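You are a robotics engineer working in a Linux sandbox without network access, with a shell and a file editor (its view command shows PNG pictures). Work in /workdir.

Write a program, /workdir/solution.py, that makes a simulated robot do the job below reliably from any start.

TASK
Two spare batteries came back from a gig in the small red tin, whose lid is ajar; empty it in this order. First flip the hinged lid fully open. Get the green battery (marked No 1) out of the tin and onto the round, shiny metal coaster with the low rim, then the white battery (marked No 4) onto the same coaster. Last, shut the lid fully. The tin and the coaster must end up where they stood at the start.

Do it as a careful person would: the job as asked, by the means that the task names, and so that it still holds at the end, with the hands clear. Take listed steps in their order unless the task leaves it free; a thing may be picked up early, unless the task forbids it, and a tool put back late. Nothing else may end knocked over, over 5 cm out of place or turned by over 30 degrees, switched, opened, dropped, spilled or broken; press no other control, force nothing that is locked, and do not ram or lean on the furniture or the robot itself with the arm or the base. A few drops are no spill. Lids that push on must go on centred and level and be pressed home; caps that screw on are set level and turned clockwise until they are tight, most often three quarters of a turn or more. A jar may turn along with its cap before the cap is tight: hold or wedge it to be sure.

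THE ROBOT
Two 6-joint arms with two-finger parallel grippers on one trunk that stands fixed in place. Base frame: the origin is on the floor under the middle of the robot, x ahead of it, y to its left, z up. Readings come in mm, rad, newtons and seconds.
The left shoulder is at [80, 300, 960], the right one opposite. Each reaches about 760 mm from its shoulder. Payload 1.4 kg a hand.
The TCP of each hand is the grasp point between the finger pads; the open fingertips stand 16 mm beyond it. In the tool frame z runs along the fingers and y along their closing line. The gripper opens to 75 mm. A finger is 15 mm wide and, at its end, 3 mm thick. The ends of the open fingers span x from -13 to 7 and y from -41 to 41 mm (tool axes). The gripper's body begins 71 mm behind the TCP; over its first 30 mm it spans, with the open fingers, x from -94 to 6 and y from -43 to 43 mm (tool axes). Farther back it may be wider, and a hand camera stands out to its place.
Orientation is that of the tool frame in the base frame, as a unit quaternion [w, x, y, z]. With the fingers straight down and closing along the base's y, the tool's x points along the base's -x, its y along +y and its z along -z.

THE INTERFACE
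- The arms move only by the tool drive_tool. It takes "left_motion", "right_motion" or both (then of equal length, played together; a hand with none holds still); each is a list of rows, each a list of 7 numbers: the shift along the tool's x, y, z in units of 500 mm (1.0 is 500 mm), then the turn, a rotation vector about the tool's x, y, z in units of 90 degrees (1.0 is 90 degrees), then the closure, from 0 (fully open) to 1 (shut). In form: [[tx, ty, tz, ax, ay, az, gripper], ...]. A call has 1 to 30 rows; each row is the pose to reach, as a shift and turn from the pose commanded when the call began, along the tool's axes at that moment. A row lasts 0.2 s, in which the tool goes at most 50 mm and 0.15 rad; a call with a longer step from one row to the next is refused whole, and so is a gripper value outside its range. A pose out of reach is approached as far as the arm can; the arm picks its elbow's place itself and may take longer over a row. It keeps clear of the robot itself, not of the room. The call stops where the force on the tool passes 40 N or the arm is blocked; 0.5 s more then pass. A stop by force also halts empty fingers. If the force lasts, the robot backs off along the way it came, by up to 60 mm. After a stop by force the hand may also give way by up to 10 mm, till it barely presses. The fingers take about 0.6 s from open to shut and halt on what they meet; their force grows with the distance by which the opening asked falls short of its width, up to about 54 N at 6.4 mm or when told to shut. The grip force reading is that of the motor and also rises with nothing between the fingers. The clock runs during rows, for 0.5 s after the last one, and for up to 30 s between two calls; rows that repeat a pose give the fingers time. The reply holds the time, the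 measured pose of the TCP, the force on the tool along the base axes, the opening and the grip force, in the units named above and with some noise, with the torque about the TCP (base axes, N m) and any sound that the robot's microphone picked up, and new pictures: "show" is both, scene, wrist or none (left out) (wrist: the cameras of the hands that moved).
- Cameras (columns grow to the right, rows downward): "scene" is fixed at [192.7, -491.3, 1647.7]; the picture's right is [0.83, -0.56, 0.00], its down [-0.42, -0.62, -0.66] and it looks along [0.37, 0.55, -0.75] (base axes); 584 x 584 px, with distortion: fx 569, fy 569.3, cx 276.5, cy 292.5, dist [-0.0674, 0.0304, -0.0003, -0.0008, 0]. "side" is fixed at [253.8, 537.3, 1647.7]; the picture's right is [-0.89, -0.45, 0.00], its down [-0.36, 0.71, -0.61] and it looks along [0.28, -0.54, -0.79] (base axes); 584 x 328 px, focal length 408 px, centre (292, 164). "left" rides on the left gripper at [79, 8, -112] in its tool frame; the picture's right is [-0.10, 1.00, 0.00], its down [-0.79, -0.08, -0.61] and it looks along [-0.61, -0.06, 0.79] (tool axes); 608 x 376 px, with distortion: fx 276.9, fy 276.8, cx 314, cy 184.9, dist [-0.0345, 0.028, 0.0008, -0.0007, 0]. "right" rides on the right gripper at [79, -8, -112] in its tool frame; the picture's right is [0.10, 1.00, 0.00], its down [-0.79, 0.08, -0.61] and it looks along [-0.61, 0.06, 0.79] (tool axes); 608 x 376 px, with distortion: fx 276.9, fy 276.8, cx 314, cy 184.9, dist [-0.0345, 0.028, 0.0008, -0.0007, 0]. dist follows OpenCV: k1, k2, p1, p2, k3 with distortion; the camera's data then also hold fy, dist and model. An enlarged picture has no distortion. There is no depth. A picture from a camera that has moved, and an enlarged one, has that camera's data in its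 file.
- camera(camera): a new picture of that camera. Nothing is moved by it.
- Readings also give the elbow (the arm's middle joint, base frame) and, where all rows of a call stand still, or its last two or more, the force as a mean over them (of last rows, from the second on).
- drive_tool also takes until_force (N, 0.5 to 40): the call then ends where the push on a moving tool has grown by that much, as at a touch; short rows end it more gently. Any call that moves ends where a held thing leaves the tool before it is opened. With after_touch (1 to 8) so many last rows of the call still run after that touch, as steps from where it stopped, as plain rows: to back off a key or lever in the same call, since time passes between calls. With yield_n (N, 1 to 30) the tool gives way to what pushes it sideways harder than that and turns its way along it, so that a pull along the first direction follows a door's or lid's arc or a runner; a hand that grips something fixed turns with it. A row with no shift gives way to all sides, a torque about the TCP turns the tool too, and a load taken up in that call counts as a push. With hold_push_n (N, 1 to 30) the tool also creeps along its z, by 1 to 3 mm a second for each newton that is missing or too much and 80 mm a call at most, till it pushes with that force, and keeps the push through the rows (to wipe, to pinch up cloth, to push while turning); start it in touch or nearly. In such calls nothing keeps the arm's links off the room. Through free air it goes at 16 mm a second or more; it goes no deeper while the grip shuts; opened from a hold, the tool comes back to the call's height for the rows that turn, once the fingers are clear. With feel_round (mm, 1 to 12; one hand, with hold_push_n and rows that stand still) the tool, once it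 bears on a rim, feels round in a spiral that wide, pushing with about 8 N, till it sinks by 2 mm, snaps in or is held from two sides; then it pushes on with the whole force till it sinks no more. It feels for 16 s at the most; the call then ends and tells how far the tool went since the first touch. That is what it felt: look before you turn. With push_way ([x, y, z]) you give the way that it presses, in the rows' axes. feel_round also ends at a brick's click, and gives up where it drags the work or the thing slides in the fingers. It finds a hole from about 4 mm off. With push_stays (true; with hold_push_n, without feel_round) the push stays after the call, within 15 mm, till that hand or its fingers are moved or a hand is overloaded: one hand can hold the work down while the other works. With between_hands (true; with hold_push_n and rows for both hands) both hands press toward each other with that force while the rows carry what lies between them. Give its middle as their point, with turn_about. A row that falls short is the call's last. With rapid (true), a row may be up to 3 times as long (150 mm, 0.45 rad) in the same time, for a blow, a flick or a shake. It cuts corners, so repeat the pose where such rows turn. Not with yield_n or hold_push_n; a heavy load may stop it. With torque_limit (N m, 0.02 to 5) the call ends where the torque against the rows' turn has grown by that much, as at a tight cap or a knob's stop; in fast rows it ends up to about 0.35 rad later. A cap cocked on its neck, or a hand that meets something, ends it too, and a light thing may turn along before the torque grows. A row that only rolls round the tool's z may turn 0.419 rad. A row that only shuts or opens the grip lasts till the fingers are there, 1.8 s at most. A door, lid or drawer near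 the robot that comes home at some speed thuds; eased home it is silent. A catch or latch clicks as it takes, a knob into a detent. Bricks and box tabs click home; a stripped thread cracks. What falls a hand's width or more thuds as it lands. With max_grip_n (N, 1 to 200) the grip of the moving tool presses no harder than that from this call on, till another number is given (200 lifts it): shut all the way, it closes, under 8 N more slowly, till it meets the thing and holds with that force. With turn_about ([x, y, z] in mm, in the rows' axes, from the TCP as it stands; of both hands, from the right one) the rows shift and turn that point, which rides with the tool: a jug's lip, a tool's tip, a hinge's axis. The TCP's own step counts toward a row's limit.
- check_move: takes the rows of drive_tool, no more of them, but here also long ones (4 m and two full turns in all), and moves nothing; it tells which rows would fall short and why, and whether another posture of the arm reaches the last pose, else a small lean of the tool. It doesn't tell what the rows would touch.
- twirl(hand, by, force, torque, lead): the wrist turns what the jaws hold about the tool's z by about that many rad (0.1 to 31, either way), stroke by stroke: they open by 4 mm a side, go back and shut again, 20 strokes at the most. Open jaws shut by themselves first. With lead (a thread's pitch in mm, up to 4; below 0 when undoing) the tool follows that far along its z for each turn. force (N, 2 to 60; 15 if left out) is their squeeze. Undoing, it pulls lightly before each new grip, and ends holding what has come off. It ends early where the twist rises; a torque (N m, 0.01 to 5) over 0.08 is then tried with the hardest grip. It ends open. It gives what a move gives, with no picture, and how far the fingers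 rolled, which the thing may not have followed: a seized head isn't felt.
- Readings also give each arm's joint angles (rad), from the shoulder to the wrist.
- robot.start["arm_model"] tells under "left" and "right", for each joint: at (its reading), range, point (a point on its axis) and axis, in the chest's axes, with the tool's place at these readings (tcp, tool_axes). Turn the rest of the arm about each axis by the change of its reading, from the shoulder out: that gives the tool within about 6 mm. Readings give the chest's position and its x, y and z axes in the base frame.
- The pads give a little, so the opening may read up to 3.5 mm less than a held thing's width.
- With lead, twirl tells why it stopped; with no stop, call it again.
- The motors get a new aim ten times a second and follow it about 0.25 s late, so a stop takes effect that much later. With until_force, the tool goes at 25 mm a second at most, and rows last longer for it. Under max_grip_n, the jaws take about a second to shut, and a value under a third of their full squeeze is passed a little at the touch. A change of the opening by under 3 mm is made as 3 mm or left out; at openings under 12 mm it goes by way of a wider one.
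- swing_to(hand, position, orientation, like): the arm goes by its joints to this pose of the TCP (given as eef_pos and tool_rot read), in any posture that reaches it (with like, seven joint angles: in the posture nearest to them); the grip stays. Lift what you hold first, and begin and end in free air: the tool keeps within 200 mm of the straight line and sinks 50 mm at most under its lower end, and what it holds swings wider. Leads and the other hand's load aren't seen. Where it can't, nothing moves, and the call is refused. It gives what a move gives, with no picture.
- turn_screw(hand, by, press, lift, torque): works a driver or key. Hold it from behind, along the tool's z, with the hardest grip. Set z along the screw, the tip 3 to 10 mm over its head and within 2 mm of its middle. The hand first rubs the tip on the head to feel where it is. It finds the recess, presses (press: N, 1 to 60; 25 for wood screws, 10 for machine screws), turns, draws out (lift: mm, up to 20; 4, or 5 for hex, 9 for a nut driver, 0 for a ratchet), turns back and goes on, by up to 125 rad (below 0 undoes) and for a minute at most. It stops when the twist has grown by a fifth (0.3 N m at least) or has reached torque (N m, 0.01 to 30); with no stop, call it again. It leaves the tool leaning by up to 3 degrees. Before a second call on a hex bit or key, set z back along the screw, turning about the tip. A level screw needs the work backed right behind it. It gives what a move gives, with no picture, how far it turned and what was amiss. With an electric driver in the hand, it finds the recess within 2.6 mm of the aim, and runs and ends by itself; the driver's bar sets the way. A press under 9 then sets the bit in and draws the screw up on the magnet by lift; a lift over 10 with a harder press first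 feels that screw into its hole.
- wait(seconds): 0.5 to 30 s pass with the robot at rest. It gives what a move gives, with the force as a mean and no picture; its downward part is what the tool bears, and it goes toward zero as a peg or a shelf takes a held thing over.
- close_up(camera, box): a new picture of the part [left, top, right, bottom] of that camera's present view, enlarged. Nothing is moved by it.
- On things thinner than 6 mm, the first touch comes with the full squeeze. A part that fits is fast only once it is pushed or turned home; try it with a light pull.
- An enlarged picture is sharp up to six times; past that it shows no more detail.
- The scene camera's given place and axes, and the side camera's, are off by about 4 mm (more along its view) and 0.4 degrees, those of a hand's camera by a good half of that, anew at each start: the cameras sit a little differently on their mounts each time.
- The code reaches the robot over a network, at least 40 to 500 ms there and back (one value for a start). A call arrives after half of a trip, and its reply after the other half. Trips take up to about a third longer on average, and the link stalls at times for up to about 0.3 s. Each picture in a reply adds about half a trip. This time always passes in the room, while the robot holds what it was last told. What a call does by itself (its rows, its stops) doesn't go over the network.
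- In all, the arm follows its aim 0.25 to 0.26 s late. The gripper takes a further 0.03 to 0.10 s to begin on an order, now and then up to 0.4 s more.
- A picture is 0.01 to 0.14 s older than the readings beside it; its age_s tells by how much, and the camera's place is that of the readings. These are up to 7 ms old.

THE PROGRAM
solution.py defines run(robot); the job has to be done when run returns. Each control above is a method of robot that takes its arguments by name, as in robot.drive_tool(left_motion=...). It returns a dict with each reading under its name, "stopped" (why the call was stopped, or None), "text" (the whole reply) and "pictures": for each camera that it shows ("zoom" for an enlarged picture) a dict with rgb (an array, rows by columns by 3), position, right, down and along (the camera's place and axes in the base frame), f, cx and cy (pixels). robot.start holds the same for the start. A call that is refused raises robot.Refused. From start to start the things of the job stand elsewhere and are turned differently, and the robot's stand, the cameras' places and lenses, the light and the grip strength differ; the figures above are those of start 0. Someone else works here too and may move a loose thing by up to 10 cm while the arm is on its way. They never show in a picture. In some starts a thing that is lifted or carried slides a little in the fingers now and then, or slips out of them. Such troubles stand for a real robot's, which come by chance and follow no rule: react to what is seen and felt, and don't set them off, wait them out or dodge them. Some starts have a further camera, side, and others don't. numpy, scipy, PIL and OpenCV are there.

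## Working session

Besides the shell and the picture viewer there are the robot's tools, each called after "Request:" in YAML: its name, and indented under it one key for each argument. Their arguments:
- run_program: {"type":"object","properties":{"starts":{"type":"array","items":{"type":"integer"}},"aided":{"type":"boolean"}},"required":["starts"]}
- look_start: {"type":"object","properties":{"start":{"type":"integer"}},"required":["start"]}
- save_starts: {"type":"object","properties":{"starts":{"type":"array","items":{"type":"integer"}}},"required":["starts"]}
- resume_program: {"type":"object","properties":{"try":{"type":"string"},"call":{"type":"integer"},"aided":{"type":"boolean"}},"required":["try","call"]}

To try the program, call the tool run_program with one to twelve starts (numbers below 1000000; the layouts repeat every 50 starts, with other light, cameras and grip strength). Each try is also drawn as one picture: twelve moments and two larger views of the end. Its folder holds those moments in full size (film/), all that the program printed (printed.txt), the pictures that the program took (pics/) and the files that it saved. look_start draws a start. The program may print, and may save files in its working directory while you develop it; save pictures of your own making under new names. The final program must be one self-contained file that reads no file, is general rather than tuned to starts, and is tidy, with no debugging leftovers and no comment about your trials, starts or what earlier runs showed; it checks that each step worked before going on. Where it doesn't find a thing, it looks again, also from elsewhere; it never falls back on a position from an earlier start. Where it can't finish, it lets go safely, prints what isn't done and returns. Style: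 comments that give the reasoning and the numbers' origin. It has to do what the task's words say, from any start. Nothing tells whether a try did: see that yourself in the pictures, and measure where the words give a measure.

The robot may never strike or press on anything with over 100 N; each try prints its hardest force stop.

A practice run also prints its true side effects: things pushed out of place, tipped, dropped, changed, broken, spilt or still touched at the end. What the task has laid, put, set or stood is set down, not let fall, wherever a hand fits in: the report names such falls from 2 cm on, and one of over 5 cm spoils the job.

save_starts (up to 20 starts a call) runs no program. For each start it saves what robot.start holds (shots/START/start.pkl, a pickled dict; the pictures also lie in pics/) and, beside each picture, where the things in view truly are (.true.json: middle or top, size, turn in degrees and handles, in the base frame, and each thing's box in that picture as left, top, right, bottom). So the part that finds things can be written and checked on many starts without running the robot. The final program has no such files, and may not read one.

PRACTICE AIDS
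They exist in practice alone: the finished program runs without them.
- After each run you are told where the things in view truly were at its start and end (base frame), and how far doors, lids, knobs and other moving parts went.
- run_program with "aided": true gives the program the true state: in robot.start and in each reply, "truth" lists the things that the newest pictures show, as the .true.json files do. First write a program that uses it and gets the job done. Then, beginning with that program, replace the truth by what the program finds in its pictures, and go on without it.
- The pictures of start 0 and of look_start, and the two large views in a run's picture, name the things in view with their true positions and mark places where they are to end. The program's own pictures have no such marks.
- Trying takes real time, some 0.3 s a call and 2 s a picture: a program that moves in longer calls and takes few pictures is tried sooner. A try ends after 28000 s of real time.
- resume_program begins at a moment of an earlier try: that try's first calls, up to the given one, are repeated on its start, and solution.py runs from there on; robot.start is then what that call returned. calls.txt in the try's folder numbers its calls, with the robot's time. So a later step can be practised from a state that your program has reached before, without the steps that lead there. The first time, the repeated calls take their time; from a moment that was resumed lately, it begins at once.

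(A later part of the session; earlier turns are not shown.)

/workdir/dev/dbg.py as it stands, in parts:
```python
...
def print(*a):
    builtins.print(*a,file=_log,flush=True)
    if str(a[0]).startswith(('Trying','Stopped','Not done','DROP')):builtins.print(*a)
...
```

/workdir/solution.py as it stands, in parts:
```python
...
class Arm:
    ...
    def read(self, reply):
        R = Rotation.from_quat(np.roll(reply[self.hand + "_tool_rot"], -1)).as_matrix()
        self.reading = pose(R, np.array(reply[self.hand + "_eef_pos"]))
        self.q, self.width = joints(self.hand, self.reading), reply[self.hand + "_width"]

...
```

```bash
cd /workdir; cmp solution.py dev/old/v11/solution_final.py && echo same; wc -l solution.py; python3 -c "import ast;ast.parse(open('solution.py').read());print('parses')"; grep -n "open(\|truth\|pickle\|imwrite\|\.save(" solution.py; ls runs | tail -15; ls runs/083_start936 runs/083_start936/film; cat runs/083_start936/printed.txt
```

```text
same
1905 solution.py
parses
082_start933
082_start934
082_start935
083_start936
083_start937
083_start938
083_start939
083_start940
083_start941
083_start942
083_start943
083_start944
083_start945
083_start946
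083_start948
runs/083_start936:
calls.txt
film
film.png
pics
printed.txt
solution.py

runs/083_start936/film:
00_0s.png
01_7s.png
02_28s.png
03_55s.png
04_93s.png
05_116s.png
06_154s.png
07_192s.png
08_240s.png
09_306s.png
10_361s.png
11_410s.png
Done: find the tin and the coaster
Done: open the lid
Trying again: the fingers closed to 27 mm instead of on the green battery
Trying again: the fingers closed to 27 mm instead of on the green battery
Trying again: the fingers closed to 27 mm instead of on the green battery
Done: lay the green battery on the coaster
Done: lay the white battery on the coaster
Done: shut the lid
Done: see that both batteries still lie on the coaster
```

```bash
cd /workdir; ls runs/083_start936/pics | head -100; cut -c1-200 runs/083_start936/calls.txt | head -90
```

```text
000_left.json
000_left.png
000_right.json
000_right.png
000_scene.json
000_scene.png
000_side.json
000_side.png
001_scene.json
001_scene.png
002_zoom.json
002_zoom.png
003_zoom.json
003_zoom.png
004_zoom.json
004_zoom.png
005_scene.json
005_scene.png
006_zoom.json
006_zoom.png
007_zoom.json
007_zoom.png
008_zoom.json
008_zoom.png
012_right.json
012_right.png
016_zoom.json
016_zoom.png
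022_zoom.json
022_zoom.png
024_zoom.json
024_zoom.png
031_zoom.json
031_zoom.png
033_zoom.json
033_zoom.png
036_zoom.json
036_zoom.png
038_zoom.json
038_zoom.png
042_zoom.json
042_zoom.png
045_zoom.json
045_zoom.png
051_left.json
051_left.png
054_zoom.json
054_zoom.png
056_zoom.json
056_zoom.png
059_zoom.json
059_zoom.png
064_zoom.json
064_zoom.png
073_zoom.json
073_zoom.png
076_zoom.json
076_zoom.png
078_zoom.json
078_zoom.png
082_zoom.json
082_zoom.png
091_zoom.json
091_zoom.png
094_zoom.json
094_zoom.png
096_zoom.json
096_zoom.png
100_zoom.json
100_zoom.png
107_zoom.json
107_zoom.png
110_zoom.json
110_zoom.png
112_zoom.json
112_zoom.png
115_zoom.json
115_zoom.png
119_zoom.json
119_zoom.png
125_zoom.json
125_zoom.png
137_zoom.json
137_zoom.png
139_zoom.json
139_zoom.png
141_zoom.json
141_zoom.png
144_zoom.json
144_zoom.png
146_zoom.json
146_zoom.png
149_zoom.json
149_zoom.png
157_zoom.json
157_zoom.png
168_zoom.json
168_zoom.png
170_zoom.json
170_zoom.png
1 0.1 s camera
2 0.3 s close_up
3 0.7 s close_up
4 0.9 s close_up
5 1.1 s camera
6 1.5 s close_up
7 1.8 s close_up
8 1.9 s close_up
9 6.6 s drive_tool
10 7.4 s swing_to
11 7.5 s camera
12 13.4 s drive_tool
13 16.4 s drive_tool
14 16.5 s close_up
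15 22.8 s drive_tool
16 28.4 s drive_tool
17 31.4 s drive_tool
18 31.5 s close_up
19 33.2 s drive_tool
20 33.3 s close_up
21 37.4 s drive_tool
22 38.9 s drive_tool
23 43.9 s drive_tool
24 46.0 s drive_tool
25 46.0 s close_up
26 47.6 s drive_tool
27 47.6 s close_up
28 49.2 s drive_tool
29 49.3 s close_up
30 50.8 s drive_tool
31 50.9 s close_up
32 55.4 s drive_tool
33 58.8 s drive_tool
34 58.8 s close_up
35 60.8 s drive_tool
36 60.9 s close_up
37 82.5 s drive_tool
38 84.0 s drive_tool
39 86.2 s drive_tool
40 87.0 s swing_to
41 87.1 s camera
42 92.6 s drive_tool
43 92.7 s close_up
44 95.2 s drive_tool
45 95.3 s close_up
46 97.8 s drive_tool
47 97.9 s close_up
48 99.8 s drive_tool
49 105.4 s drive_tool
50 106.2 s drive_tool
51 106.3 s close_up
52 107.8 s drive_tool
53 110.6 s drive_tool
54 116.4 s drive_tool
55 117.6 s drive_tool
56 120.2 s drive_tool
57 124.2 s drive_tool
58 124.3 s close_up
59 144.3 s drive_tool
60 144.3 s close_up
61 147.0 s drive_tool
62 147.1 s close_up
63 150.1 s drive_tool
64 154.1 s drive_tool
65 154.2 s close_up
66 155.9 s drive_tool
67 158.7 s drive_tool
68 164.5 s drive_tool
69 165.6 s drive_tool
70 168.2 s drive_tool
71 173.6 s drive_tool
72 173.7 s close_up
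73 192.1 s drive_tool
74 192.2 s close_up
75 194.9 s drive_tool
76 194.9 s close_up
77 198.0 s drive_tool
78 203.0 s drive_tool
79 203.1 s close_up
80 205.8 s drive_tool
81 211.6 s drive_tool
82 212.8 s drive_tool
83 215.4 s drive_tool
84 219.4 s drive_tool
85 219.5 s close_up
86 240.3 s drive_tool
87 240.4 s close_up
88 243.1 s drive_tool
89 243.2 s close_up
90 246.8 s drive_tool
```

View /workdir/runs/083_start936/film.png

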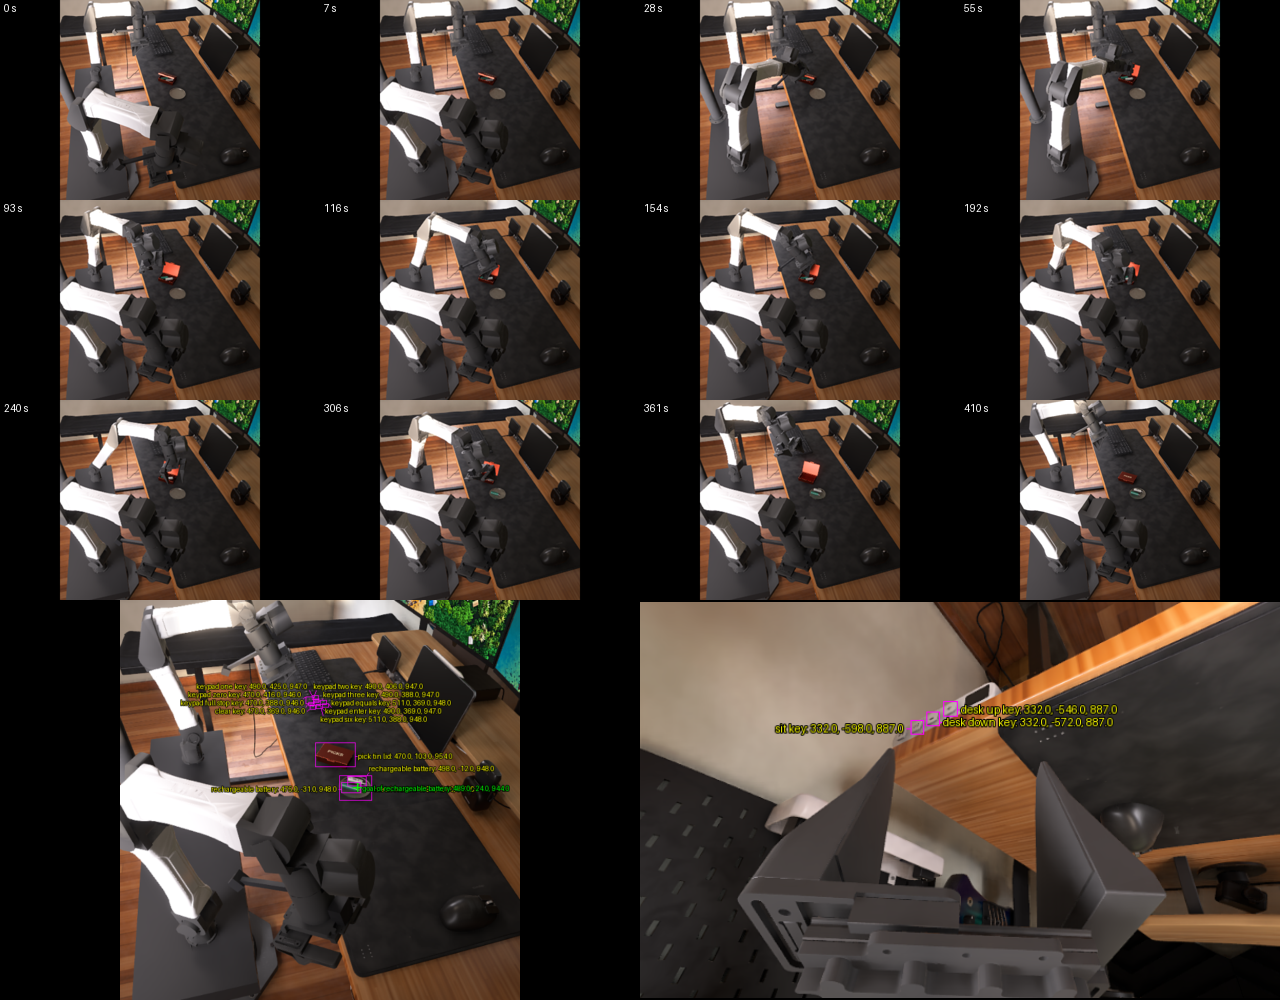

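```bash
cd /workdir/runs/083_start936/pics; python3 -c "
from PIL import Image, ImageDraw
names=['056','059','064','073','078','082','091','096','100','107','112','115','119','125','137','139']
W=400;H=300
im=Image.new('RGB',(W*4,H*4))
for i,n in enumerate(names):
    a=Image.open(n+'_zoom.png').convert('RGB'); a.thumbnail((W,H))
    d=ImageDraw.Draw(a); d.text((4,4),n,fill=(255,255,0))
    im.paste(a,((i%4)*W,(i//4)*H))
im.save('/tmp/m936.png')
"
```

```text
(no output)
```

View /tmp/m936.png

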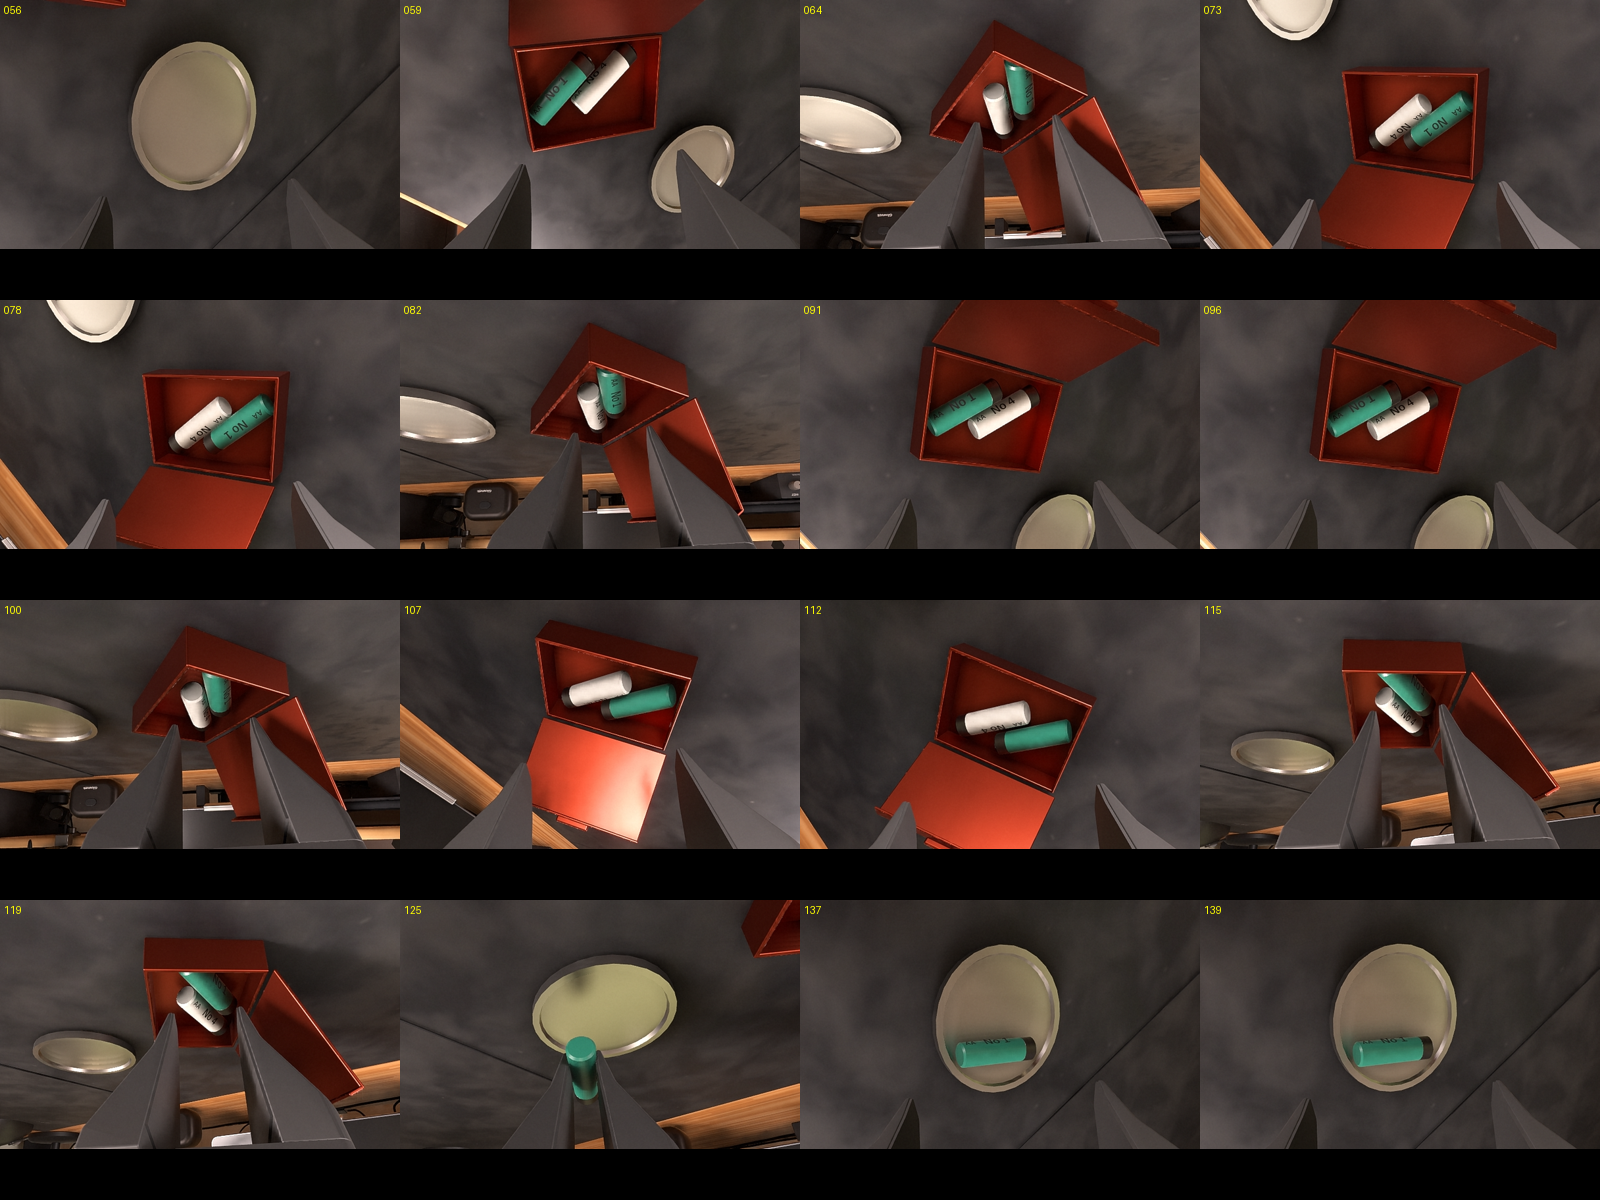

